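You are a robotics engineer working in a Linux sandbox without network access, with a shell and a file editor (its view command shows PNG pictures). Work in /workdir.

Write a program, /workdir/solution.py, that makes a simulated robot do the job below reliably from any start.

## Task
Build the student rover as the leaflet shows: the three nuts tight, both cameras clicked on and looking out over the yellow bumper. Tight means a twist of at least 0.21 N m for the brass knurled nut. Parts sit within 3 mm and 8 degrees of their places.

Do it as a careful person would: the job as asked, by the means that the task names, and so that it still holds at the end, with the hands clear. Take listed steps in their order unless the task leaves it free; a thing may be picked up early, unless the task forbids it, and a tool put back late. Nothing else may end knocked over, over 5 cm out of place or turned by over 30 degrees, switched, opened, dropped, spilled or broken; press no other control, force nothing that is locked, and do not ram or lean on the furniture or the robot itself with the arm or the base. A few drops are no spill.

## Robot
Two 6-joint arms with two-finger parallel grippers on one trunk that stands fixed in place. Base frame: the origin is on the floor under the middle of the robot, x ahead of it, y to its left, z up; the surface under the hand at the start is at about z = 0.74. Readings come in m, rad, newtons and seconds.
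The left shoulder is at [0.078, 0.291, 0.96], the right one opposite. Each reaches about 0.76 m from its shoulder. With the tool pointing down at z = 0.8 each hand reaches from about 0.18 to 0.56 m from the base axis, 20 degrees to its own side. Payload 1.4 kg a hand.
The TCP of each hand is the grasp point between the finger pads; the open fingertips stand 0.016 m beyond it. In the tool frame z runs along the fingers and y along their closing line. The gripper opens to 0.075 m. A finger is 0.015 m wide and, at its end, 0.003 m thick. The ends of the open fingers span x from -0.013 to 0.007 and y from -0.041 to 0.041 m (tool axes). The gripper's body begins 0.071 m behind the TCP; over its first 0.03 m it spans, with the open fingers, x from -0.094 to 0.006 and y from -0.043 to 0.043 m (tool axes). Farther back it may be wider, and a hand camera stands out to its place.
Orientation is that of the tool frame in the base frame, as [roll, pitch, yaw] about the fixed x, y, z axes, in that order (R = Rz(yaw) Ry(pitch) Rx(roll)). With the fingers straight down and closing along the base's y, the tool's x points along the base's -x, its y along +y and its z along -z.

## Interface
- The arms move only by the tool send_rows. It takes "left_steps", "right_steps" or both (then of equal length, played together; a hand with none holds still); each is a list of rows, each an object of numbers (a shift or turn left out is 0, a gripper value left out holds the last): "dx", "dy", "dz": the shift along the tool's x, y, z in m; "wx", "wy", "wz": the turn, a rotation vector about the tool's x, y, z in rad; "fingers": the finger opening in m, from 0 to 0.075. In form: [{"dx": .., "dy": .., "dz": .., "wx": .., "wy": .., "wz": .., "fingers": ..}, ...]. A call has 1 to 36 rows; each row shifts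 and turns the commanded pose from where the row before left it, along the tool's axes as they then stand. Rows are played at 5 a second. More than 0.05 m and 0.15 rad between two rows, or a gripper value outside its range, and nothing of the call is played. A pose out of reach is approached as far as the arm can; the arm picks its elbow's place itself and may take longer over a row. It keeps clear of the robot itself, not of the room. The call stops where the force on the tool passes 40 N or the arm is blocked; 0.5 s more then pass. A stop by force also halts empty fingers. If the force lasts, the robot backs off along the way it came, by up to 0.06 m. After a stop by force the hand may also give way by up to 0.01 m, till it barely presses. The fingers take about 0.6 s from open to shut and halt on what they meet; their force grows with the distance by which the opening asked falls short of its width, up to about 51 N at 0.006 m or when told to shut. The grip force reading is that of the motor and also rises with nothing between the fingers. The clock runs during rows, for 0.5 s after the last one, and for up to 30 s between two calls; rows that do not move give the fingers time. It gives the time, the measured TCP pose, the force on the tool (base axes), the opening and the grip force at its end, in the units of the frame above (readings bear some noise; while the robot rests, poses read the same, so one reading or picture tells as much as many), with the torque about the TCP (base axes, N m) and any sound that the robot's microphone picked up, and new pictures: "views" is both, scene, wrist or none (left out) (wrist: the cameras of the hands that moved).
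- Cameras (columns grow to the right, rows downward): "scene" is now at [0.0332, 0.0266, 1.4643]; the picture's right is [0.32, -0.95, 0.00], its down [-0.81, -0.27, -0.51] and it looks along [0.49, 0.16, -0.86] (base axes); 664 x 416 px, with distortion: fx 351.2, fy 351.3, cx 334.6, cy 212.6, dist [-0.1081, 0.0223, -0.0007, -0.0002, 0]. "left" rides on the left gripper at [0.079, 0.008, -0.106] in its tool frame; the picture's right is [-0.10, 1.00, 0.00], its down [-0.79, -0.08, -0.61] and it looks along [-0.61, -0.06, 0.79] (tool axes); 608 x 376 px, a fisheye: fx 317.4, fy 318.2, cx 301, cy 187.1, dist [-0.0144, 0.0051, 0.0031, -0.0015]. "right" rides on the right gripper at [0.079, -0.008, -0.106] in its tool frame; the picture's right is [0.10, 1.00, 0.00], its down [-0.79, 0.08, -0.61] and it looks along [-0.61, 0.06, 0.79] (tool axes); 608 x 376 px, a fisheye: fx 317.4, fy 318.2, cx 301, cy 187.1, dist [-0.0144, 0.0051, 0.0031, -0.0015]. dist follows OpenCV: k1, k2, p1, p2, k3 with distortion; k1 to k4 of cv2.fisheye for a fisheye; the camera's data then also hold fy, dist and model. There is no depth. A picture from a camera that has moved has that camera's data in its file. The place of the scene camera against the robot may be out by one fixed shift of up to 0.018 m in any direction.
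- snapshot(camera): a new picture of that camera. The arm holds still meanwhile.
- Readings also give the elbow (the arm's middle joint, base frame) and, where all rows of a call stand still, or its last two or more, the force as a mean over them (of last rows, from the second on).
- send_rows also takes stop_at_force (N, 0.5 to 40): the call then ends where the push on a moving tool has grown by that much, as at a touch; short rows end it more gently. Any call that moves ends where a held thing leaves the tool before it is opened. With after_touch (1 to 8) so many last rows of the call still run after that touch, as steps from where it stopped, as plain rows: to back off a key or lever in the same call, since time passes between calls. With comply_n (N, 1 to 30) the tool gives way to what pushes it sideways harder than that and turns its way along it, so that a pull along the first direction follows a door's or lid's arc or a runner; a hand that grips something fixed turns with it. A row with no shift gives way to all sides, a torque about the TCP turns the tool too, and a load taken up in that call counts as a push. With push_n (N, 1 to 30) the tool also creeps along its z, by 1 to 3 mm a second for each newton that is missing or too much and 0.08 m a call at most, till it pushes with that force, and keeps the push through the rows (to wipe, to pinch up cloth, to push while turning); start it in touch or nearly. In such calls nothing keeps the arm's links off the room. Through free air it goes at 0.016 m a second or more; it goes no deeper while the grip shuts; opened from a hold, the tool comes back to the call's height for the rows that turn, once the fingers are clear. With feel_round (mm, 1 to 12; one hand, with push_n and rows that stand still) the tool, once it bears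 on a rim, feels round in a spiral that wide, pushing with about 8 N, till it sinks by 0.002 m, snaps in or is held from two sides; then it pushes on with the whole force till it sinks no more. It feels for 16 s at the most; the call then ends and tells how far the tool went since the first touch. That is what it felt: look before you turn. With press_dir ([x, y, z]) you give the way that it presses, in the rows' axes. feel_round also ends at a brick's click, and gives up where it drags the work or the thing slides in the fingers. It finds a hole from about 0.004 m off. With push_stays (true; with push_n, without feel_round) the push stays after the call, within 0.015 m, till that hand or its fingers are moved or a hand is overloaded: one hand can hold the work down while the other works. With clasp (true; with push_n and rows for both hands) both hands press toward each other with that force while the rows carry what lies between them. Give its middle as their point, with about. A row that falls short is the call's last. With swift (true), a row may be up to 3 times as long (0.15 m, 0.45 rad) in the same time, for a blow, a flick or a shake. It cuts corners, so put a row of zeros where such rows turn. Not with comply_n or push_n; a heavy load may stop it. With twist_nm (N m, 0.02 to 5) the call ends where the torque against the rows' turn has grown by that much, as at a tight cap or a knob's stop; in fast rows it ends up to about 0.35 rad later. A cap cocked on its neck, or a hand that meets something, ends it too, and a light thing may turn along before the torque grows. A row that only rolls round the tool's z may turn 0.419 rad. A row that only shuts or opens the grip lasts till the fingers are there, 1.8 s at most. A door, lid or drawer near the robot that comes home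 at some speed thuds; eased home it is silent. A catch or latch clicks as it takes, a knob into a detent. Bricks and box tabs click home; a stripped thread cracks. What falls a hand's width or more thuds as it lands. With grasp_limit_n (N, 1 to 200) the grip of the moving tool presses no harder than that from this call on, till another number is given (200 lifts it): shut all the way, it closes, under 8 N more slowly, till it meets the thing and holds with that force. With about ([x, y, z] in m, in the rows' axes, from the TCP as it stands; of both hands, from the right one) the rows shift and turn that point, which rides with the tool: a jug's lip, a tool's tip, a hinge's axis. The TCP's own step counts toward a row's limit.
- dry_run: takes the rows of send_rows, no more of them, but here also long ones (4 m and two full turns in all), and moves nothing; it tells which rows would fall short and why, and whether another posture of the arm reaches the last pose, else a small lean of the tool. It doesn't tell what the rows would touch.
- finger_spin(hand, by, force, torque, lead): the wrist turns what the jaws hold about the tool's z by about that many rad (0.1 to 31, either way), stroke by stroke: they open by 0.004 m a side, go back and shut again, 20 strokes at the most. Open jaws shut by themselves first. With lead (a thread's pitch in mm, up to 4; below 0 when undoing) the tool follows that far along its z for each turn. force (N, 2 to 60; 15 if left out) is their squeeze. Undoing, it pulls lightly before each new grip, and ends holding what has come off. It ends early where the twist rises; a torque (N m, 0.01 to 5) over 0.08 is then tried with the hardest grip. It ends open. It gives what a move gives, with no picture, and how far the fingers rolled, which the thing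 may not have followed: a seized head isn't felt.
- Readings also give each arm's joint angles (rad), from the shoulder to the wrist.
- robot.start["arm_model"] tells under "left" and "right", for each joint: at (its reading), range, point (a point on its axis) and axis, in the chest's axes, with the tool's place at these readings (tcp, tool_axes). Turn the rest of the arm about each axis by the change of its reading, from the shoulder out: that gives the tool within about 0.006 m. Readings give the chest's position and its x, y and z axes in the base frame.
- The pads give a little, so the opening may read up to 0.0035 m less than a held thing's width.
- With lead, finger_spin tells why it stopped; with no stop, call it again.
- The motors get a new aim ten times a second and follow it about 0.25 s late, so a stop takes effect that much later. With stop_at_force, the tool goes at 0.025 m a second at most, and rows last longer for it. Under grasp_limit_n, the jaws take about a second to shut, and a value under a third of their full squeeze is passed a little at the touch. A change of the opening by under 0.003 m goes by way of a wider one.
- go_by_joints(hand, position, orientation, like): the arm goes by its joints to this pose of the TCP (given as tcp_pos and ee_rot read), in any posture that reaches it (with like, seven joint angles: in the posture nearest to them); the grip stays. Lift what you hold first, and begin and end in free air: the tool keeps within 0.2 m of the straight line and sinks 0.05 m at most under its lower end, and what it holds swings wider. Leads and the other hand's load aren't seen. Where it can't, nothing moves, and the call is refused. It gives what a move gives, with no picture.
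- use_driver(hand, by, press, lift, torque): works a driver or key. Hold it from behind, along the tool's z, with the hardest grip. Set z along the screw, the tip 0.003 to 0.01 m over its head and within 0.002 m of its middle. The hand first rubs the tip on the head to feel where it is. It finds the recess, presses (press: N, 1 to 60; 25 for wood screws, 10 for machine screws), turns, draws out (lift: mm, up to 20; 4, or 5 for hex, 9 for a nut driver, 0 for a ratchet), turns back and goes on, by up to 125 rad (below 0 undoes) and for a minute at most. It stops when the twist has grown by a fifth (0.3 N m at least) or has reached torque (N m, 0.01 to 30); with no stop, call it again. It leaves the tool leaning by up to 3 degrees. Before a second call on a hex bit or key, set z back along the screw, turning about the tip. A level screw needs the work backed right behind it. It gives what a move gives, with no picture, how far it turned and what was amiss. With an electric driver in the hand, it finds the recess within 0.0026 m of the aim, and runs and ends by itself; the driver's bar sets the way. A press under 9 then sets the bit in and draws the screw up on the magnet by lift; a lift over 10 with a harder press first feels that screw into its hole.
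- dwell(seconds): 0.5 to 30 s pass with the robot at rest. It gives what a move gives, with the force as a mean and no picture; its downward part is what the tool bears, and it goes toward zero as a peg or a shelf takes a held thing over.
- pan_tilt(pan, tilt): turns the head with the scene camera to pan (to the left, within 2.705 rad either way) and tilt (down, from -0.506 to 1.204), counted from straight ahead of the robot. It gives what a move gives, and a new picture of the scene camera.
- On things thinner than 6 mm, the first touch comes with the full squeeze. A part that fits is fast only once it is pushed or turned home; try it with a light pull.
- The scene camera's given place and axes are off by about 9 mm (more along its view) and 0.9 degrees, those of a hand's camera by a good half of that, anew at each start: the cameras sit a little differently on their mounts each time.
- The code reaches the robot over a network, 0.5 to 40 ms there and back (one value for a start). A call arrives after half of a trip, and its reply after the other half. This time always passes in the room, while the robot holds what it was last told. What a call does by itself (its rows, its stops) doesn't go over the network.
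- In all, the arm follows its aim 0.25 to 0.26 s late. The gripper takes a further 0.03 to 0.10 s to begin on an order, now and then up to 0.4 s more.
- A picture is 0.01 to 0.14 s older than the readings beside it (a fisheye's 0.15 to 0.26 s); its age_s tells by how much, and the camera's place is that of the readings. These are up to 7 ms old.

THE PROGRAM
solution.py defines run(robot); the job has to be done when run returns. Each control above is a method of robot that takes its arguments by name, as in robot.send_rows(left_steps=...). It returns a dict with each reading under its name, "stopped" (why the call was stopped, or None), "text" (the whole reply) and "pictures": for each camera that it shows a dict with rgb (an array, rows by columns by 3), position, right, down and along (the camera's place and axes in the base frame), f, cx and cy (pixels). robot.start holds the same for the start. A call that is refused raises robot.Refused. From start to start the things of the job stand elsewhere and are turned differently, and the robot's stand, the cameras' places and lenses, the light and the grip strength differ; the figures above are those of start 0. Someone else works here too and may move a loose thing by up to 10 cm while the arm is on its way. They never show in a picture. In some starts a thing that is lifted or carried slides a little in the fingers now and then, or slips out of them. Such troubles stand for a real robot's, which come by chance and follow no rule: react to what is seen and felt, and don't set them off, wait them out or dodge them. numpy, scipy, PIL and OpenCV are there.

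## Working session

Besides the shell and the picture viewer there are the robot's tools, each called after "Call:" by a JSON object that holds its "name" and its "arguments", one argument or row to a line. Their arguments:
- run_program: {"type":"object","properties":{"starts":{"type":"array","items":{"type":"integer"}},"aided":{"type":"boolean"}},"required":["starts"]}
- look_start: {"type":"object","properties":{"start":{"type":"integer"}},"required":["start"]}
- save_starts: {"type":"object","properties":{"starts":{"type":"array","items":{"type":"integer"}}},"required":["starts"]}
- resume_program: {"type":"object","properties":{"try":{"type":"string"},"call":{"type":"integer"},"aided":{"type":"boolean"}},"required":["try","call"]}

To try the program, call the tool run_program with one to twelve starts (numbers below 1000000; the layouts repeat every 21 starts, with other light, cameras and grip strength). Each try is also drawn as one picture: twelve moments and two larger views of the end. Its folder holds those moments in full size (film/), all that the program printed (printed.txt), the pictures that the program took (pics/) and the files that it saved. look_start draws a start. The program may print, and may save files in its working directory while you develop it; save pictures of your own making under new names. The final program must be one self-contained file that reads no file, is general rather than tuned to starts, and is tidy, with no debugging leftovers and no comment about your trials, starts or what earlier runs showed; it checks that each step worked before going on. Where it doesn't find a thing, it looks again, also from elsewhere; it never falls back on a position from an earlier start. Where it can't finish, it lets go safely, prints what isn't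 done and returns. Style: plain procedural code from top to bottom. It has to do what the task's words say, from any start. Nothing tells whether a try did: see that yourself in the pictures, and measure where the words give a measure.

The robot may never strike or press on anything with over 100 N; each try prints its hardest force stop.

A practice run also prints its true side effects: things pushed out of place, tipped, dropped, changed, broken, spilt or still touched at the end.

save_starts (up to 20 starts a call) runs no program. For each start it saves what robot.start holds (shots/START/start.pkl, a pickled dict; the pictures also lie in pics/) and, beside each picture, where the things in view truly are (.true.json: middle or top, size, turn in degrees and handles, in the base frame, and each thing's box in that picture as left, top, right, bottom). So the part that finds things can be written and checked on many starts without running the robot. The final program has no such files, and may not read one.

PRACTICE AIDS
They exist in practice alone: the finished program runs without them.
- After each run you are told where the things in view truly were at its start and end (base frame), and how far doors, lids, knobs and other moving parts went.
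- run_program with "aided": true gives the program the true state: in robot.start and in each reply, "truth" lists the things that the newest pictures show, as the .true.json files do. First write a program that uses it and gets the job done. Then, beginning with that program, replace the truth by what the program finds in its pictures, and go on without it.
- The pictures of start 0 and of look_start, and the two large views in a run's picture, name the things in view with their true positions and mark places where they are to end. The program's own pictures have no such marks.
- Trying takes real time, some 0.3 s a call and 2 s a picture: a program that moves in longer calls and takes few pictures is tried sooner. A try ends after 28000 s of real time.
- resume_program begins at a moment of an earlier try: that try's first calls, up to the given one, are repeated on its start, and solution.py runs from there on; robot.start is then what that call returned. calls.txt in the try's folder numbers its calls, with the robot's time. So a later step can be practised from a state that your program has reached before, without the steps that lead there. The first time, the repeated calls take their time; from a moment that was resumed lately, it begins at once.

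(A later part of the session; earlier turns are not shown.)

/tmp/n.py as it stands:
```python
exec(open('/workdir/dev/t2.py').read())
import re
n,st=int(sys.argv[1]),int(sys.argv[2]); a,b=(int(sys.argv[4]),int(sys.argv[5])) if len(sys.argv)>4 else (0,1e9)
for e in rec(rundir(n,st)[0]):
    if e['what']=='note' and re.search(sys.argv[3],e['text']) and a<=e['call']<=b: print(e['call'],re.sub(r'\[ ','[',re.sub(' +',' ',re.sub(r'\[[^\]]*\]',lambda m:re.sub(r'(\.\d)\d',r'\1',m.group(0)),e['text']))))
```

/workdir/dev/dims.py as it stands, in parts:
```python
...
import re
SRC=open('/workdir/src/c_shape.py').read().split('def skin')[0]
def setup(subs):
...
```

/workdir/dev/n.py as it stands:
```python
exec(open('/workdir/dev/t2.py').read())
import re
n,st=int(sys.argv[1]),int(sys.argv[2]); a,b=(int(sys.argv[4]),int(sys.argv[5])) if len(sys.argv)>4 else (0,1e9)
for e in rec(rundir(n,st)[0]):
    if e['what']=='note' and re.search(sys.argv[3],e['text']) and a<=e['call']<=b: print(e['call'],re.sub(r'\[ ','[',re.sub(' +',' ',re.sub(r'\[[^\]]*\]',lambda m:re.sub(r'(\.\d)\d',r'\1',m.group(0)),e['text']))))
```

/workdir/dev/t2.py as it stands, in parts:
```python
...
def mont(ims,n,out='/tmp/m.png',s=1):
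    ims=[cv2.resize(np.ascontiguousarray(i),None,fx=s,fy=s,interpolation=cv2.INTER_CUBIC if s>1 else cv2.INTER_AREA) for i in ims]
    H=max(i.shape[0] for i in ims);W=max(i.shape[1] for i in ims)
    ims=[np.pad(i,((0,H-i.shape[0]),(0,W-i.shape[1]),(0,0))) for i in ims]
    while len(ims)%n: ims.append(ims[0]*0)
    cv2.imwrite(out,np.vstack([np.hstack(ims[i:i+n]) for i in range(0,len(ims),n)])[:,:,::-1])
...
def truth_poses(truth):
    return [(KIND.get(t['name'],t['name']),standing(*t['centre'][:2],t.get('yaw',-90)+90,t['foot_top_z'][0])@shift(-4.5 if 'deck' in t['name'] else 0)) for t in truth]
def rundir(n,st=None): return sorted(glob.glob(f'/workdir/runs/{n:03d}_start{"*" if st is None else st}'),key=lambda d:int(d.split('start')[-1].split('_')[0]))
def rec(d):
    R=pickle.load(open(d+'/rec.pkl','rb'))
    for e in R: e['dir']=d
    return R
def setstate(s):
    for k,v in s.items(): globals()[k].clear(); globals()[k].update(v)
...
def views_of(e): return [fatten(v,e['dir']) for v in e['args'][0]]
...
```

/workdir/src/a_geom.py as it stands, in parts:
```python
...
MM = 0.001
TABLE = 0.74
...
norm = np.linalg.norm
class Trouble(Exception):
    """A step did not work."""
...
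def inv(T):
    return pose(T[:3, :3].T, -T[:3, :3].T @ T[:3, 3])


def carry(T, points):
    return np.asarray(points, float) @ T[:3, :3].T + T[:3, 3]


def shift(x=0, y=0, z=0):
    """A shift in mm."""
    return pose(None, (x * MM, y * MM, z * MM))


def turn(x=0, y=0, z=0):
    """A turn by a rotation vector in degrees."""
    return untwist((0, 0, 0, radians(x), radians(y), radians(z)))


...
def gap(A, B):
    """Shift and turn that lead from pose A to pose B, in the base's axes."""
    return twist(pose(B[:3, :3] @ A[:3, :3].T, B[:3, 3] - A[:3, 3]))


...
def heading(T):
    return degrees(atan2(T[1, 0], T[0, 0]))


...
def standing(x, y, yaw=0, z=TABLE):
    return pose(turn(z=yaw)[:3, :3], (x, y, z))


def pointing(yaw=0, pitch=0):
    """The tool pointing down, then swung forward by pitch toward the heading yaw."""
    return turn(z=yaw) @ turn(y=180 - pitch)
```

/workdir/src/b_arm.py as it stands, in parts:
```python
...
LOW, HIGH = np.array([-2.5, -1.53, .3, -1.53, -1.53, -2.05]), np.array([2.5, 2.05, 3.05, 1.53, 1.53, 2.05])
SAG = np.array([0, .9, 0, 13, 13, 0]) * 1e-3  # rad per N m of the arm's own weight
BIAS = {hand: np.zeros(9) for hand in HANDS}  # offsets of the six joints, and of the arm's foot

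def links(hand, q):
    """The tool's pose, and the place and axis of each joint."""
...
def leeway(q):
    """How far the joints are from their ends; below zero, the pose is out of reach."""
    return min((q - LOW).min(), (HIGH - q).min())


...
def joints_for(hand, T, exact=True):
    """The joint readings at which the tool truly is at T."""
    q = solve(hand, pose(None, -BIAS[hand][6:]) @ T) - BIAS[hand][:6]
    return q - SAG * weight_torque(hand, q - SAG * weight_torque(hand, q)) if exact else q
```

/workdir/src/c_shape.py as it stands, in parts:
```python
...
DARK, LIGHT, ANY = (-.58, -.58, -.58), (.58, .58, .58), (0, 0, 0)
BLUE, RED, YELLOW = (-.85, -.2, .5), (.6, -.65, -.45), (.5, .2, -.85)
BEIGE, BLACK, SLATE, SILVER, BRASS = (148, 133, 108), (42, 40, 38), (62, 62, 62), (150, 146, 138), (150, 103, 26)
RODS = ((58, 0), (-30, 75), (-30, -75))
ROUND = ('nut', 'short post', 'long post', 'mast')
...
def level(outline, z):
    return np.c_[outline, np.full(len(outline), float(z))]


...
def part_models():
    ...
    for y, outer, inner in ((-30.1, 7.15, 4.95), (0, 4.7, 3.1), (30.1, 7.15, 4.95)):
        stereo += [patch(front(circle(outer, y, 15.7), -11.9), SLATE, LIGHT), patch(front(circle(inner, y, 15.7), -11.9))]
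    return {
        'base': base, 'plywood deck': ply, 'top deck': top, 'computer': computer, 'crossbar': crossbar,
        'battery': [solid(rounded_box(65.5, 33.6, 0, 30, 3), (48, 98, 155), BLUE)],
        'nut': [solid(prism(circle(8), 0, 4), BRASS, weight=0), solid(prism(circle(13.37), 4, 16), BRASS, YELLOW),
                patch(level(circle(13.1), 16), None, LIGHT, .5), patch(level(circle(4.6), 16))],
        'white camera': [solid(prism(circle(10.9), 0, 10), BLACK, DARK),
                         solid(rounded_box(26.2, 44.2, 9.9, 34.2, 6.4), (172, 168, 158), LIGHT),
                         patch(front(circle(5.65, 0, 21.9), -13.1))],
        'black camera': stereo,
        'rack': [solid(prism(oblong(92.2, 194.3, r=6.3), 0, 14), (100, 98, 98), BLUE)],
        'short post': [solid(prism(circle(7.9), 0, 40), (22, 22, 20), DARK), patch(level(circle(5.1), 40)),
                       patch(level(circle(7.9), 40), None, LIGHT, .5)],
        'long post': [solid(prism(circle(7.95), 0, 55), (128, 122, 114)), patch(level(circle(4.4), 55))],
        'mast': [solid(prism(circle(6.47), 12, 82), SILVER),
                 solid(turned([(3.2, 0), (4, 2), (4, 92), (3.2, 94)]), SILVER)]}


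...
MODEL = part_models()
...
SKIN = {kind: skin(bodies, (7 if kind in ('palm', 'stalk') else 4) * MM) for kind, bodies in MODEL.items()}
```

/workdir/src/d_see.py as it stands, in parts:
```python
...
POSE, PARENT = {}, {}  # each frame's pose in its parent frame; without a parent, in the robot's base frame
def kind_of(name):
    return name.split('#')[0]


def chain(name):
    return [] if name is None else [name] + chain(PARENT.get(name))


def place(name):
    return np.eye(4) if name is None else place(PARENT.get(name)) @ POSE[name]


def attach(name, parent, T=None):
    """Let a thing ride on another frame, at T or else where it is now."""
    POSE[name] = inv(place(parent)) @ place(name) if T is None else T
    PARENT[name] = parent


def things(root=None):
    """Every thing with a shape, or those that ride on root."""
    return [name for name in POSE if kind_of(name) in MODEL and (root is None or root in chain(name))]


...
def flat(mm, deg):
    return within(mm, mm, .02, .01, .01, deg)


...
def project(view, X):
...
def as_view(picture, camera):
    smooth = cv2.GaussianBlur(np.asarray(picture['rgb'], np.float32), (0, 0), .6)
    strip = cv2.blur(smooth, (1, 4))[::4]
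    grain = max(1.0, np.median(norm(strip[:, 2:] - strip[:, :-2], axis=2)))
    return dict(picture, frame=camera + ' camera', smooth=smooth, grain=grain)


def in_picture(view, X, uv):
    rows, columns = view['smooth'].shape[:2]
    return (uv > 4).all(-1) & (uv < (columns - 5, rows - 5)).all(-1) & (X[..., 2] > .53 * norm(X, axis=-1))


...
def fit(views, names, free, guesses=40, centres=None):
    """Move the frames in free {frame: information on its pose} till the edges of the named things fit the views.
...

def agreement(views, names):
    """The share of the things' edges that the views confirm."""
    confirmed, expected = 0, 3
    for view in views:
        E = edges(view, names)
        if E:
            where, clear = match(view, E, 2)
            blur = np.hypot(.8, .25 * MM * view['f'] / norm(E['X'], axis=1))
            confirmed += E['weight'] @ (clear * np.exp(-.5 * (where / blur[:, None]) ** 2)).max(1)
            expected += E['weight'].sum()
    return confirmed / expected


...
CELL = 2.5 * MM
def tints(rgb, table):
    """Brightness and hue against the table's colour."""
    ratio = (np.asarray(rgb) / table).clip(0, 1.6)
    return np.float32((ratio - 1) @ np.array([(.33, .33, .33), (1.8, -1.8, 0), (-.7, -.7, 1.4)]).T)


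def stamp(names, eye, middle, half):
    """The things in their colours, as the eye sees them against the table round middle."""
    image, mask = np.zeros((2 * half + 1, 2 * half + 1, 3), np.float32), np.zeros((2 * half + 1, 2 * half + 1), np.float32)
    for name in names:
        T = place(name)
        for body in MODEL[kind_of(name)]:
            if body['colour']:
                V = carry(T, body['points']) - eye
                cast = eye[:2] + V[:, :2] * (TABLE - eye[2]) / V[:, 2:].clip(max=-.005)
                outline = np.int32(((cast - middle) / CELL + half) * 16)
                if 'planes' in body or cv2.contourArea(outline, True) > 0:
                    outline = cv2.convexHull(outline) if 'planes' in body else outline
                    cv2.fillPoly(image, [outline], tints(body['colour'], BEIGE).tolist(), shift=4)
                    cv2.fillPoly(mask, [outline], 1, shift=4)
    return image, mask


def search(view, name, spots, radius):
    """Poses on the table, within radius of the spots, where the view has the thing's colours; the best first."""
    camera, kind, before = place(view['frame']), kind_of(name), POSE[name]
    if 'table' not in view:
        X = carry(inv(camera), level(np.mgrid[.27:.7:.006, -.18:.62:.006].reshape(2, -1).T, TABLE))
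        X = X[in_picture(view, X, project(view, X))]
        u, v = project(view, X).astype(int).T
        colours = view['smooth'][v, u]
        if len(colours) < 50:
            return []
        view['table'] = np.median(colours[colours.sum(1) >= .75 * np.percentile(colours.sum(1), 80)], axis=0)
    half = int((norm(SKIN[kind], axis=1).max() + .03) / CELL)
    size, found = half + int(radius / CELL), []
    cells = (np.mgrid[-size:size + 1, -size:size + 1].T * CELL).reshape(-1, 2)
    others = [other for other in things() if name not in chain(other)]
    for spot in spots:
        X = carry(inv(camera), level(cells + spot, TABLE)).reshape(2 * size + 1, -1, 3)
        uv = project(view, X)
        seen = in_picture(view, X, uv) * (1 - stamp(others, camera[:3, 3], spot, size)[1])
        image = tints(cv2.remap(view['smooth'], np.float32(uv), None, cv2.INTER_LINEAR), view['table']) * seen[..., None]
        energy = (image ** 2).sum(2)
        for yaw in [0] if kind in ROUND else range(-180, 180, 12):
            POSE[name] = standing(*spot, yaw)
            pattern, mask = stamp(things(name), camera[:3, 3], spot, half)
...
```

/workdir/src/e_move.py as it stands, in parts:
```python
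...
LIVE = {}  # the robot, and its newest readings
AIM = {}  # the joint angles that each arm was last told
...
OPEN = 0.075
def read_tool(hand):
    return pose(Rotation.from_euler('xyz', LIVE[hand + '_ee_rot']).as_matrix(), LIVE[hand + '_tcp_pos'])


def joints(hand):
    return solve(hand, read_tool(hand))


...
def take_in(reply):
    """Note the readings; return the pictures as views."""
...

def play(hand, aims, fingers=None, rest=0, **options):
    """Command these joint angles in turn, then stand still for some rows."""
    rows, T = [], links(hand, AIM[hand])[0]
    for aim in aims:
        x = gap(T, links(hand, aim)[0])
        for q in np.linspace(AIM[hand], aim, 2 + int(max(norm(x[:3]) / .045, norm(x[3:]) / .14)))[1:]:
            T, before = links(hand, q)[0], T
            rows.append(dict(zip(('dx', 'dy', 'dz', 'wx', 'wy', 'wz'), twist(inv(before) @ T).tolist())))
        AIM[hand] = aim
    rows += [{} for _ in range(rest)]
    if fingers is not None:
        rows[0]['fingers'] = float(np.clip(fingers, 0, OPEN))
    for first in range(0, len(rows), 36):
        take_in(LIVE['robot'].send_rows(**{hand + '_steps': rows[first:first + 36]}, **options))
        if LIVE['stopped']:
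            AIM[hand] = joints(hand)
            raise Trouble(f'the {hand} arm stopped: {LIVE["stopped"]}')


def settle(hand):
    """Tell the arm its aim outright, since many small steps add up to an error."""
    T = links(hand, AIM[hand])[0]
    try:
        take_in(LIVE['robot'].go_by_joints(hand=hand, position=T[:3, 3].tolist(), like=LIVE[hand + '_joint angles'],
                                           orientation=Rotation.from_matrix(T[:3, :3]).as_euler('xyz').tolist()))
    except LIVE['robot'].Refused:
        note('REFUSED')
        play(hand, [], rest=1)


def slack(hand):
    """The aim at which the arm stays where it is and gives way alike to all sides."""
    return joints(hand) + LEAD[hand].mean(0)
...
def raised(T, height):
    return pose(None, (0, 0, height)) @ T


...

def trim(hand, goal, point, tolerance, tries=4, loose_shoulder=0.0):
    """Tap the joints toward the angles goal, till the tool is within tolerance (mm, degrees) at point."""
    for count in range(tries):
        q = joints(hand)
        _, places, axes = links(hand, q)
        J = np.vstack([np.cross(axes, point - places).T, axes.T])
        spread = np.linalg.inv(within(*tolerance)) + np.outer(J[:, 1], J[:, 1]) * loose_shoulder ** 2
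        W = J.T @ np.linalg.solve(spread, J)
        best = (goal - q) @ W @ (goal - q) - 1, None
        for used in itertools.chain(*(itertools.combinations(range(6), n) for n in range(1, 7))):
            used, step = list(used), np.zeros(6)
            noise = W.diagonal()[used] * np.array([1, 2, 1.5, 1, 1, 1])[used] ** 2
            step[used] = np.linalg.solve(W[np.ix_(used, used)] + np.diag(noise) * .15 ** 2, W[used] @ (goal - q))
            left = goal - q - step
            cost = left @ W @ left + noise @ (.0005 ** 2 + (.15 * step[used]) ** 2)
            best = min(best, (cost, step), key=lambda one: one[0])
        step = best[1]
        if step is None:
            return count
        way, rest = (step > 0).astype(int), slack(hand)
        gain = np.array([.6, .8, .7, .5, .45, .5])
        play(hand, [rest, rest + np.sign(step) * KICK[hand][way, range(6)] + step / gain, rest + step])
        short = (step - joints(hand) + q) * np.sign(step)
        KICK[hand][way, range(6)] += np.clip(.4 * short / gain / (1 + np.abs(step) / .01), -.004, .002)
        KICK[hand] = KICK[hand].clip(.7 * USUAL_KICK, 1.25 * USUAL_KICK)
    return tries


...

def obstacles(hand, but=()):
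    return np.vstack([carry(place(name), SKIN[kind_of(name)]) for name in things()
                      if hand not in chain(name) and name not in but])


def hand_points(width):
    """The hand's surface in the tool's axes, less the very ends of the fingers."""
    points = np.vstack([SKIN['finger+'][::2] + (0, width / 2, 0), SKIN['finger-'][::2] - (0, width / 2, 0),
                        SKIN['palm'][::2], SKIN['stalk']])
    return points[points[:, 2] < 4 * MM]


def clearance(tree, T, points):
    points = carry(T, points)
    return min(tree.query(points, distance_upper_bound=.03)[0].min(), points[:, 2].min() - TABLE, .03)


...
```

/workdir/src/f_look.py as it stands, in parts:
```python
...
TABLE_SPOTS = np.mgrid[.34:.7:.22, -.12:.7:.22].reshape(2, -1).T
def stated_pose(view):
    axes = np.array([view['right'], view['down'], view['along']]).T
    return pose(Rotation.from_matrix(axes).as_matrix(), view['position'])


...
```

```bash
cd /workdir; python3 - <<'E'
s=open('src/c_shape.py').read()
s=s.replace("BLUE, RED, YELLOW = (-.85, -.2, .5), (.6, -.65, -.45), (.5, .2, -.85)","BLUE, GREY, RED, YELLOW = (-.72, 0, .69), (-.85, -.2, .5), (.6, -.65, -.45), (.5, .2, -.85)")
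s=s.replace("(100, 98, 98), BLUE)","(100, 98, 98), GREY)").replace("(172, 168, 158), LIGHT)","(172, 168, 158))")
open('src/c_shape.py','w').write(s)
s=open('src/d_see.py').read()
s=s.replace('''def agreement(views, names):
    """The share of the things' edges that the views confirm."""
    confirmed, expected = 0, 3''','''def tally(views, names):
    """How many of the things' edge points the views confirm, and how many they should show."""
    confirmed, expected = 0, 0''').replace('''    return confirmed / expected
''','''    return confirmed, expected


def agreement(views, names):
    confirmed, expected = tally(views, names)
    return confirmed / (expected + 3)


def evidence(views, names):
    """Above zero, the views speak for the things being where they are thought to be; below zero, against it."""
    confirmed, expected = tally(views, names)
    return confirmed - .38 * expected
''')
open('src/d_see.py','w').write(s)
E
cat > /tmp/d.py <<'E'
exec(open('/workdir/dev/t2.py').read())
for d in rundir(15)+rundir(12)+rundir(10):
    R=rec(d); F=[e for e in R if e['what']=='find' and e['args'][1]=='white camera']
    if not F: continue
    e=F[0]; setstate(e['before']); v=views_of(e)[0]; n='white camera'; out=[]
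    for c,T in search(v,n,TABLE_SPOTS,.115):
        if all(norm(T[:3,3]-o[1][:3,3])>.02 for o in out): out.append((c,T))
        if len(out)==3: break
    s=d[-7:]
    for c,T in out:
        POSE[n]=T; fit([v],[n],{n:flat(4,5)},20); s+=f' | {T[:2,3]} {heading(POSE[n]):.0f} c{c:.2f} a{agreement([v],[n]):.2f}'
        if T[0,3]<.36 and .05<T[1,3]<.25:
            u,w=project(v,carry(inv(place('scene camera'))@POSE[n],(0,0,.034))).round().astype(int); s+=f" top {(v['smooth'][w,u]/v['table']*BEIGE).round()}"
    print(s)
E
python3 /tmp/d.py
```

```text
_start5 | [0.68 0.43] -83 c0.72 a0.23 | [0.29 0.13] 14 c0.71 a0.52 top [177. 170. 157.] | [0.68 0.55] -50 c0.70 a0.37
_start7 | [0.68 0.32] -73 c0.74 a0.32 | [0.68 0.22] 1 c0.53 a0.25 | [0.25 0.58] -48 c0.53 a0.19
_start8 | [0.66 0.49] -61 c0.75 a0.37 | [0.33 0.12] 4 c0.73 a0.62 top [184. 177. 162.] | [0.68 0.41] -81 c0.68 a0.52
_start9 | [0.33 0.15] -15 c0.71 a0.52 top [179. 172. 160.] | [0.26 0.58] -49 c0.51 a0.24 | [0.37 0.36] -60 c0.48 a0.03
start10 | [0.66 0.4 ] -71 c0.78 a0.35 | [0.68 0.17] -83 c0.70 a0.29 | [0.67 0.33] -22 c0.66 a0.39
start11 | [0.66 0.51] -61 c0.74 a0.37 | [0.68 0.4 ] -84 c0.70 a0.27 | [0.67 0.42] -180 c0.66 a0.38
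start13 | [0.34 0.11] 26 c0.75 a0.49 top [183. 177. 164.] | [0.68 0.06] -85 c0.68 a0.28 | [0.68 0.33] 12 c0.55 a0.20
start18 | [0.68 0.39] -72 c0.69 a0.30 | [0.33 0.16] 36 c0.52 a0.56 top [169. 164. 149.] | [0.27 0.59] -47 c0.49 a0.14
```

```bash
cd /workdir; cat > /tmp/e.py <<'E'
exec(open('/workdir/dev/t2.py').read())
ims=[]
for d in rundir(15):
    R=rec(d); e=[e for e in R if e['what']=='find' and e['args'][1]=='white camera'][0]; setstate(e['before']); v=views_of(e)[0]; n='white camera'
    cam=place(v['frame']); size=56; spot=np.array((.33,.13)); cells = (np.mgrid[-size:size + 1, -size:size + 1].T * CELL).reshape(-1, 2)
    X = carry(inv(cam), level(cells + spot, TABLE)).reshape(2 * size + 1, -1, 3); raw=cv2.remap(v['smooth'], np.float32(project(v,X)), None, cv2.INTER_LINEAR)
    loc=cv2.medianBlur(np.uint8(raw),41)
    POSE[n]=standing(*spot)
    ims.append(np.vstack([np.uint8(raw)]+[np.uint8((128+200*a).clip(0,255)) for a in (tints(raw,v['table']),tints(raw,loc+.5),stamp([n],cam[:3,3],spot,size)[0][30:80])]))
mont(ims,8,s=1.8)
E
python3 /tmp/e.py
```

```text
(no output)
```

View /tmp/m.png

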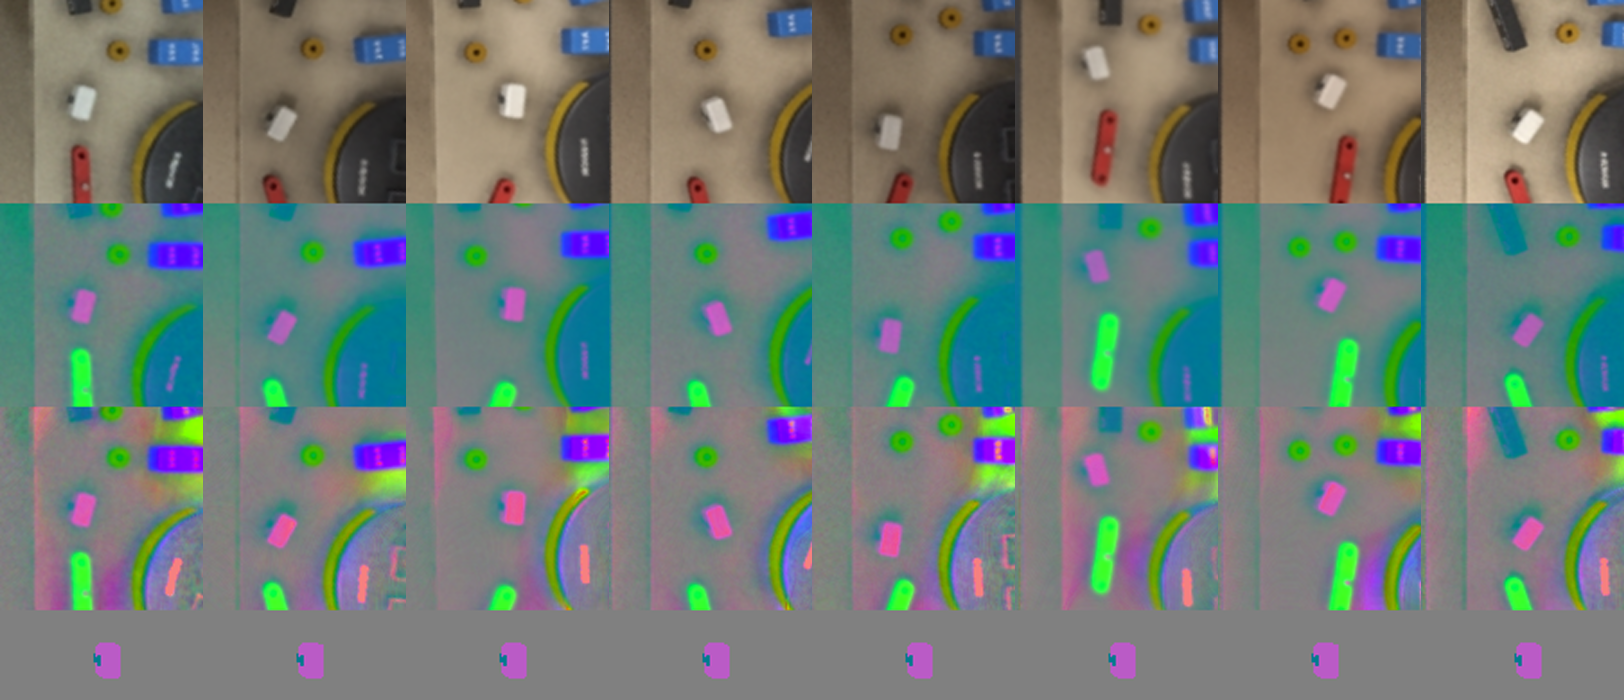

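```bash
cd /workdir; python3 - <<'E'
s=open('src/d_see.py').read()
i=s.index('def stamp(')
s=s[:i]+'''def stamp(names, eye, middle, half):
    """The things in their colours, as the eye sees them against the table round middle; the last layer is a mask."""
    image = np.zeros((2 * half + 1, 2 * half + 1, 4), np.float32)
    for name in names:
        T = place(name)
        for body in MODEL[kind_of(name)]:
            if body['colour']:
                V = carry(T, body['points']) - eye
                cast = eye[:2] + V[:, :2] * (TABLE - eye[2]) / V[:, 2:].clip(max=-.005)
                outline = np.int32(((cast - middle) / CELL + half) * 16)
                if 'planes' in body:
                    areas = (cv2.convexHull(outline), .75), (cv2.convexHull(outline[V[:, 2] > V[:, 2].max() - .004]), 1)
                else:
                    areas = [(outline, 1)] * (cv2.contourArea(outline, True) > 0)
                for area, light in areas:
                    cv2.fillPoly(image, [area], tints(np.multiply(body['colour'], light), BEIGE).tolist() + [1], shift=4)
    return image


def table_map(view, middle, half, known):
    """The tints of the table round middle as from straight above, less shade and the known things."""
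    camera = place(view['frame'])
    X = carry(inv(camera), level(np.mgrid[.27:.7:.006, -.18:.62:.006].reshape(2, -1).T, TABLE))
    u, v = project(view, X[in_picture(view, X, project(view, X))]).astype(int).T
    colours = np.vstack([view['smooth'][v, u], BEIGE])
    table = np.median(colours[colours.sum(1) >= .75 * np.percentile(colours.sum(1), 80)], axis=0)
    cells = (np.mgrid[-half:half + 1, -half:half + 1].T * CELL).reshape(-1, 2)
    X = carry(inv(camera), level(cells + middle, TABLE)).reshape(2 * half + 1, -1, 3)
    uv = project(view, X)
    seen = in_picture(view, X, uv) * (1 - stamp(known, camera[:3, 3], middle, half)[..., 3])
    rgb = cv2.remap(view['smooth'], np.float32(uv), None, cv2.INTER_LINEAR)
    image = tints(rgb, table)
    bare = seen * (np.abs(image) < (.4, .15, .1)).all(2)
    shade = cv2.GaussianBlur(image[..., 0] * bare, (0, 0), 9) / (cv2.GaussianBlur(bare, (0, 0), 9) + .05)
    return tints(rgb, table * (1 + shade[..., None])) * seen[..., None]


def search(view, name, spots, radius, rests):
    """Poses on the table, within radius of the spots, where the view has the thing's colours; the best first."""
    eye, kind, before = place(view['frame'])[:3, 3], kind_of(name), POSE[name]
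    half, found = int((norm(SKIN[kind], axis=1).max() + .03) / CELL), []
    size = half + int(radius / CELL)
    for spot in spots:
        image = table_map(view, spot, size, [other for other in things() if name not in chain(other)])
        energy = (image ** 2).sum(2)
        for rest in rests:
            for yaw in [0] if kind in ROUND and abs(rest[2, 2]) > .9 else range(-180, 180, 12):
                POSE[name] = standing(*spot, yaw) @ rest
                layers = stamp(things(name), eye, spot, half)
                pattern, mask = cv2.GaussianBlur(layers[..., :3], (0, 0), .7), cv2.dilate(layers[..., 3], np.ones((9, 9)))
                score = 2 * cv2.matchTemplate(image, pattern, cv2.TM_CCORR) / (
                    cv2.matchTemplate(energy, mask, cv2.TM_CCORR) + (pattern ** 2).sum() + 1e-3)
                _, top, _, at = cv2.minMaxLoc(score)
                x, y = spot + (np.array(at) + half - size) * CELL
                found.append((top - .06 * (abs(yaw) > 90) - 3 * max(0, x - .62), standing(x, y, yaw) @ rest))
    POSE[name] = before
    return sorted(found, key=lambda one: -one[0])


def find(view, name, spots, radius, rests=(np.eye(4),)):
    """Put the thing where it best fits the view, if it is seen anywhere near the spots."""
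    before, tried, best = POSE[name], [], (1.1, None)
    for colour, T in search(view, name, spots, radius, rests):
        if len(tried) == 8 or colour < max(.4, best[0] - 1):
            break
        if all(norm(gap(T, other)[:3]) > .015 or norm(gap(T, other)[3:]) > .1 for other in tried):
            tried.append(T)
            POSE[name] = T
            fit([view], things(name), {name: flat(4, 5)}, 20)
            best = max(best, (colour + agreement([view], things(name)), POSE[name]), key=lambda one: one[0])
            FOUND.append((colour, agreement([view], things(name)), POSE[name]))
    POSE[name] = before if best[1] is None else best[1]
    return best[1] is not None


FOUND = []
'''
open('src/d_see.py','w').write(s)
s=open('src/c_shape.py').read()
s=s.replace("(172, 168, 158))","(205, 198, 182))")
open('src/c_shape.py','w').write(s)
E
cat > dev/f.py <<'E'
# scene search over all recorded surveys
exec(open('/workdir/dev/t2.py').read())
import collections
S=collections.defaultdict(list)
for n in map(int,sys.argv[1:]):
  for d in rundir(n):
    f=sorted(glob.glob(d+'/pics/*scene.png'))
    if len(f)<2: continue
    v=as_view(dict(json.load(open(f[1][:-3]+'json')),rgb=cv2.imread(f[1])[...,::-1]),'scene'); POSE.clear(); PARENT.clear(); POSE['scene camera']=stated_pose(v); s=d[-12:]
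    for name in ('base', 'top deck', 'plywood deck', 'battery#0', 'battery#1', 'rack', 'crossbar', 'computer','black camera', 'nut#0', 'nut#1', 'nut#2', 'white camera'):
        POSE[name]=standing(0,0)
        if name == 'rack':
            for i, y in enumerate((75, 25, -25)):
                attach(f'short post#{i}', name, shift(-26, y, 14)); attach(f'long post#{i}', name, shift(26, y, 14))
            for i, x in enumerate((-26, 26)): attach(f'mast#{i}', name, shift(x, -75, 2))
        FOUND.clear(); ok=find(v,name,TABLE_SPOTS,.115); T=POSE[name]
        b=max(FOUND,key=lambda o:o[0]+o[1]); o=[x[0]+x[1] for x in FOUND if norm(gap(x[2],b[2])[:3])>.03]
        S[name].append((b[0],b[1],b[0]+b[1],max(o+[0]),T[0,3],T[1,3],heading(T)))
        if not ok: print(s,name,'NOT FOUND')
for k,v in S.items(): v=np.array(v); print(f'{k:13s}',' '.join(f'{n} {a:.2f}..{b:.2f}' for n,a,b in zip('c a sum other x y h'.split(),v.min(0),v.max(0))))
E
time python3 dev/f.py 10 11 12 15
```

```text
base          c 0.92..0.95 a 0.48..0.73 sum 1.42..1.68 other 0.00..0.00 x 0.46..0.52 y 0.19..0.24 h -7.98..17.31
top deck      c 0.96..0.99 a 0.47..0.74 sum 1.46..1.72 other 0.00..0.00 x 0.50..0.56 y 0.45..0.55 h -13.62..12.37
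plywood deck  c 0.71..0.82 a 0.65..0.74 sum 1.41..1.54 other 0.00..0.00 x 0.32..0.36 y 0.46..0.51 h -5.01..7.95
battery#0     c 0.93..0.96 a 0.77..0.82 sum 1.72..1.77 other 1.62..1.76 x 0.41..0.47 y -0.04..0.06 h -14.95..9.38
battery#1     c 0.93..0.96 a 0.67..0.82 sum 1.62..1.76 other 0.00..0.00 x 0.43..0.55 y -0.04..0.10 h -13.30..10.66
rack          c 0.89..0.94 a 0.54..0.66 sum 1.46..1.59 other 0.00..1.28 x 0.53..0.59 y -0.07..-0.04 h -1.53..0.86
crossbar      c 0.90..0.95 a 0.76..0.87 sum 1.69..1.78 other 0.00..0.00 x 0.28..0.36 y 0.19..0.31 h -20.58..25.23
computer      c 0.66..0.81 a 0.54..0.74 sum 1.29..1.46 other 0.00..0.00 x 0.42..0.48 y -0.16..-0.10 h -11.70..157.57
black camera  c 0.86..0.90 a 0.72..0.85 sum 1.59..1.74 other 0.00..0.00 x 0.26..0.32 y -0.07..0.03 h -179.39..178.84
nut#0         c 0.86..0.91 a 0.57..0.66 sum 1.44..1.56 other 1.43..1.55 x 0.34..0.43 y -0.13..0.07 h -0.11..0.17
nut#1         c 0.85..0.91 a 0.56..0.65 sum 1.43..1.55 other 0.00..1.53 x 0.26..0.38 y -0.12..0.07 h -0.16..0.12
nut#2         c 0.86..0.91 a 0.55..0.64 sum 1.42..1.54 other 0.00..0.90 x 0.26..0.37 y -0.12..0.07 h -0.38..0.14
white camera  c 0.84..0.91 a 0.44..0.65 sum 1.33..1.54 other 0.00..0.00 x 0.29..0.33 y 0.08..0.17 h -22.04..36.48
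real	4m38.555s
user	4m49.060s
sys	0m0.509s
```

```bash
cd /workdir; python3 - <<'E'
s=open('src/d_see.py').read()
s=s.replace("            FOUND.append((colour, agreement([view], things(name)), POSE[name]))\n","").replace("\n\nFOUND = []\n","")
open('src/d_see.py','w').write(s)

s=open('src/b_arm.py').read()
s=s.replace("BIAS = {","STIFFNESS = np.array([80, 80, 80, 10, 10, 10])  # N m per rad by which a command leads its joint\nBIAS = {")
open('src/b_arm.py','w').write(s)

s=open('src/e_move.py').read()
s=s.replace('''        take_in(LIVE['robot'].send_rows(**{hand + '_steps': rows[first:first + 36]}, **options))
        if LIVE['stopped']:
            AIM[hand] = joints(hand)
            raise Trouble(f'the {hand} arm stopped: {LIVE["stopped"]}')
''','''        take_in(LIVE['robot'].send_rows(**{hand + '_steps': rows[first:first + 36]}, **options))
        check_stop(hand)
''').replace('''def play(hand''','''def check_stop(hand):
    if LIVE['stopped'] or 'out of reach' in LIVE['text']:
        AIM[hand] = joints(hand)
        raise Trouble(f'the {hand} arm stopped: {LIVE["stopped"] or "out of reach"}')


def play(hand''').replace('''        play(hand, [], rest=1)


def slack''','''        play(hand, [], rest=1)
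    check_stop(hand)


def slack''').replace('''def trim(hand''','''def press(hand, point, force, rest=3):
    """Push straight down at point with this many newtons, the joints staying where they are."""
    _, places, axes = links(hand, joints(hand))
    point = carry(read_tool(hand) @ inv(POSE[hand]), point)
    aim = slack(hand) - np.cross(axes, point - places)[:, 2] * force / STIFFNESS
    play(hand, np.linspace(AIM[hand], aim.clip(LOW, HIGH), 4)[1:], rest=rest)


def trim(hand''').replace('''    points = carry(T, points)
    return min(tree.query(points, distance_upper_bound=.03)[0].min(), points[:, 2].min() - TABLE, .03)''','''    points = carry(T, points)
    trunk = np.maximum(points[:, 0] - TRUNK[0], points[:, 2] - TRUNK[1])
    return min(tree.query(points, distance_upper_bound=.03)[0].min(), points[:, 2].min() - TABLE, trunk.min(), .03)''').replace('''def obstacles(hand''','''TRUNK = .165, .92  # the robot keeps its hands beyond this x or above this z


def obstacles(hand''')
open('src/e_move.py','w').write(s)
E
cat > src/g_plan.py <<'E'


# ---------------------------------------------------------------- choosing grips

LOOSE, SQUARE, WIDE = (.5, .5, 1.5, 1.5, 1.5, 15), (.5, .5, 1.5, 1, 1, .5), (.5, .5, 1.5, .7, .7, .3)
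# grips: where the pads go, the tool's headings there and the part's width
# entry: how high over its seat the part first meets the rover; tolerance: how well it is lined up there
PARTS = {
    'short post': dict(grips=[((0, 0, 18), (0,), 15.6)], entry=116, tolerance=LOOSE),
    'long post': dict(grips=[((0, 0, 28), (0,), 15.6)], entry=70, tolerance=LOOSE),
    'mast': dict(grips=[((0, 0, 48), (0,), 12.6)], entry=12, tolerance=LOOSE),
    'nut': dict(grips=[((0, 0, 11), (0,), 27)], entry=8, tolerance=LOOSE),
    'battery': dict(grips=[((x, 0, 20), (0,), 34) for x in (-18, 0, 10, 18)] + [((0, 0, 20), (90,), 66)],
                    entry=11, tolerance=SQUARE),
    'computer': dict(grips=[((0, y, 20), (90, -90), 48) for y in (0, 15, -15)], entry=11, tolerance=SQUARE),
    'plywood deck': dict(grips=[((-7.8, 0, 14), (90, -90), 55)] + [((-7.8, y, 15), (0,), 3) for y in (38.9, -38.9)],
                         entry=76, tolerance=WIDE),
    'top deck': dict(grips=[((14, y, 15), range(-90, 91, 15), 20) for y in (40, -40)], entry=15, tolerance=WIDE),
    'black camera': dict(grips=[((0, 0, 17), (90, -90), 24)], entry=6.4, tolerance=SQUARE),
    'crossbar': dict(grips=[((0, y, 9), (90,), 20) for y in (0, 15, -15)] + [((0, 0, 22), range(-45, 46, 15), 8)],
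                     entry=12, tolerance=SQUARE),
    'white camera': dict(grips=[((0, 0, 22), (0,), 44), ((0, 0, 22), (90, -90), 26)], entry=10,
                         tolerance=(.5, .5, 1.5, 1.5, 1.5, 1.5))}
STEPS = (
    [(f'short post#{i}', shift(*RODS[i], 55)) for i in range(3)]
    + [('battery#0', shift(-12, 32, 55)), ('battery#1', shift(-12, -32, 55)), ('plywood deck', shift(z=95))]
    + [(f'long post#{i}', shift(*RODS[i], 101)) for i in range(3)]
    + [('computer', shift(-7.8, 0, 101)), ('top deck', shift(z=156))]
    + [(f'nut#{i}', shift(*RODS[i], 162)) for i in range(3)]
    + [('black camera', shift(-43.9, 0, 162)), ('mast#0', shift(14, -40, 164)), ('mast#1', shift(14, 40, 164)),
       ('crossbar', shift(14, 0, 246)), ('white camera', shift(14, 0, 259.5))])


def spins(kind, T):
    return [T @ turn(z=angle) for angle in range(0, 360, 10 if kind in ROUND else 180 if kind in ('battery', 'crossbar') else 360)]


def grips(kind):
    """Each way to hold a part: how awkward it is, the tool's pose in the part's frame, and the width."""
    for point, headings, width in PARTS[kind]['grips']:
        for yaw, pitch in itertools.product(headings, range(-40, 61, 5)):
            awkward = (pitch / 45) ** 2 + hypot(*point[:2]) / 40 + (width > 60) + 2 * (width < 10)
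            yield awkward, shift(*point) @ pointing(yaw, pitch) @ shift(z=-10), width * MM


def gape(width):
    return min(OPEN, width + .024)


def easiest(hand, tools, rise, tree, points):
    """The cost and the index of that tool pose which the arm holds with most ease and room, and can rise from."""
    costs, best = [], (np.inf, 0)
    for index, T in enumerate(tools):
        low = joints_for(hand, T, False)
        if leeway(low) > .08:
            margin = min(min(leeway(q), q[2] - .5) for q in (low, joints_for(hand, raised(T, rise), False)))
            if margin > .08:
                costs.append((3 * max(0, .35 - margin) + .5 * abs(low[4]) + .2 * abs(low[5]), index))
    for cost, index in sorted(costs):
        if cost < best[0]:
            free = clearance(tree, tools[index], points)
            if free > .0035:
                best = min(best, (cost + (.008 / free) ** 2, index), key=lambda one: one[0])
    return best


def surroundings(hand, name, goal):
    """What the hand must keep clear of as it puts the part at goal."""
    points = obstacles(hand, [name])
    return cKDTree(points[norm(points[:, :2] - goal[:2, 3], axis=1) > .006] if kind_of(name) in ROUND else points)


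def sweep(hand, goal, grip, tree, sense):
    """By how many degrees the hand can swing round a nut at goal, to the left (sense 1) or to the right (-1)."""
    points = hand_points(.042)[::2]
    for angle in range(10, 200, 10):
        T = goal @ turn(z=sense * angle) @ grip
        q = joints_for(hand, T, False)
        if min(leeway(q), q[2] - .5) < .12 or clearance(tree, T, points) < .002:
            break
    return angle - 10


def way_to_put(hand, kind, goal, rise, grip, width, tree):
    """The cost of setting a part down at goal with this grip, and the part's pose there."""
    goals, drop = spins(kind, goal), .04 * (rise > .1)
    cost, index = easiest(hand, [raised(T, drop) @ grip for T in goals], rise - drop, tree, hand_points(width + .005))
    if kind == 'nut' and cost < np.inf and goal[2, 3] > TABLE + .1:
        cost += (120 / (1 + sum(sweep(hand, goals[index], grip, tree, sense) for sense in (1, -1)))) ** 2
    return cost, goals[index]


def ways_to_put(hand, name, goal, rise):
    tree, ways = surroundings(hand, name, goal), []
    for awkward, grip, width in grips(kind_of(name)):
        cost, T = way_to_put(hand, kind_of(name), goal, rise, grip, width, tree)
        ways.append((awkward + cost, grip, width, T))
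    return sorted(ways, key=lambda way: way[0])


def best_grip(hand, name, start, ways):
    """The best way to take the part from start: cost, the tool's pose, the width, and the part's poses at both ends."""
    tree, starts, best = cKDTree(obstacles(hand, [name])), spins(kind_of(name), start), (np.inf,)
    for putting, grip, width, goal in ways:
        if putting < best[0]:
            cost, index = easiest(hand, [T @ grip for T in starts], .045, tree, hand_points(gape(width)))
            if putting + cost < best[0]:
                best = putting + cost, grip, width, starts[index], goal
    return best
E
cat > dev/p.py <<'E'
# planner feasibility of the puts over base poses
exec(open('/workdir/dev/t2.py').read())
B=[]
for s in range(21):
    t=json.load(open(glob.glob(f'shots/{s}/pics/*scene*.true.json')[0])); t=t if isinstance(t,list) else t['things']
    B+=[(s,T) for k,T in truth_poses(t) if k=='base']
B.sort(key=lambda b:-norm(b[1][:2,3]-(.06,.3))); B=B[:4]+B[-1:]+[('x',standing(.54,.18,20)),('x',standing(.54,.18,-20)),('x',standing(.55,.3,0))]
for s,T in B:
    POSE.clear();PARENT.clear();POSE['base']=T; o=f'{s} {T[:2,3]} {heading(T):.0f}:'
    for name,seat in STEPS:
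        w=ways_to_put('left',name,T@seat,PARTS[kind_of(name)]['entry']*MM+.012)[0]; attach(name,'base',seat)
        if name not in('short post#1','short post#2','long post#1','long post#2','nut#1'): o+=f' {name[:3]} {w[0]:.1f}/{degrees(asin(-w[1][2,0])):.0f}/{w[2]*1e3:.0f}'
    print(o)
E
time python3 dev/p.py
```

```text
13 [0.52 0.23] -4: sho 0.4/25/16 bat 2.6/5/66 bat 2.5/0/66 ply 4.4/15/3 lon 0.5/30/16 com 0.9/5/48 top 1.3/20/20 nut 1.9/35/27 nut 0.9/15/27 bla 1.1/0/24 mas 0.4/25/13 mas 0.4/25/13 cro 2.6/30/8 whi 0.7/30/44
19 [0.51 0.23] 11: sho 0.4/25/16 bat 2.5/5/66 bat 3.2/0/66 ply 1.9/35/55 lon 0.4/25/16 com 0.7/10/48 top 1.2/15/20 nut 1.6/25/27 nut 1.0/15/27 bla 1.0/15/24 mas 0.4/25/13 mas 0.3/20/13 cro 2.5/30/8 whi 0.9/30/44
9 [0.51 0.22] 18: sho 0.5/25/16 bat 2.5/5/66 bat 4.1/60/34 ply 1.6/25/55 lon 0.4/25/16 com 0.6/10/48 top 1.3/15/20 nut 1.5/25/27 nut 1.2/20/27 bla 0.8/15/24 mas 0.4/25/13 mas 0.3/20/13 cro 2.1/-30/20 whi 1.0/35/44
8 [0.49 0.19] 0: sho 0.4/25/16 bat 2.5/5/66 bat 2.9/0/66 ply 1.9/15/55 lon 0.4/25/16 com 0.7/5/48 top 1.3/15/20 nut 1.5/25/27 nut 0.9/15/27 bla 0.9/-5/24 mas 0.4/20/13 mas 0.3/20/13 cro 2.5/30/8 whi 0.7/30/44
14 [0.45 0.2 ] 2: sho 0.2/15/16 bat 2.5/5/66 bat 2.9/0/66 ply 1.6/15/55 lon 0.3/20/16 com 0.6/5/48 top 1.2/10/20 nut 0.9/15/27 nut 0.7/10/27 bla 0.7/5/24 mas 0.3/20/13 mas 0.2/15/13 cro 2.4/25/8 whi 0.7/30/44
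x [0.54 0.18] 20: sho 0.7/30/16 bat 2.5/5/66 bat 4.2/60/34 ply 1.6/30/55 lon 0.7/30/16 com 0.9/15/48 top 1.3/20/20 nut 2.2/40/27 nut 1.8/30/27 bla 0.9/20/24 mas 0.6/30/13 mas 0.4/25/13 cro 2.0/50/20 whi 1.2/40/44
x [0.54 0.18] -20: sho 0.7/35/16 bat 2.7/0/66 bat 2.6/0/66 ply 4.5/25/3 lon 0.7/35/16 com 1.4/5/48 top 1.4/25/20 nut 2.5/40/27 nut 1.0/15/27 bla 1.4/-5/24 mas 0.5/25/13 mas 0.5/30/13 cro 2.7/35/8 whi 0.8/35/44
x [0.55 0.3 ] 0: sho 0.5/30/16 bat 2.7/0/66 bat 2.5/0/66 ply 4.5/20/3 lon 0.7/35/16 com 1.3/5/48 top 1.5/25/20 nut 2.2/40/27 nut 1.0/15/27 bla inf/-40/24 mas 0.5/25/13 mas 0.5/25/13 cro 2.7/35/8 whi 0.7/35/44
real	0m21.815s
user	0m21.647s
sys	0m0.112s
```

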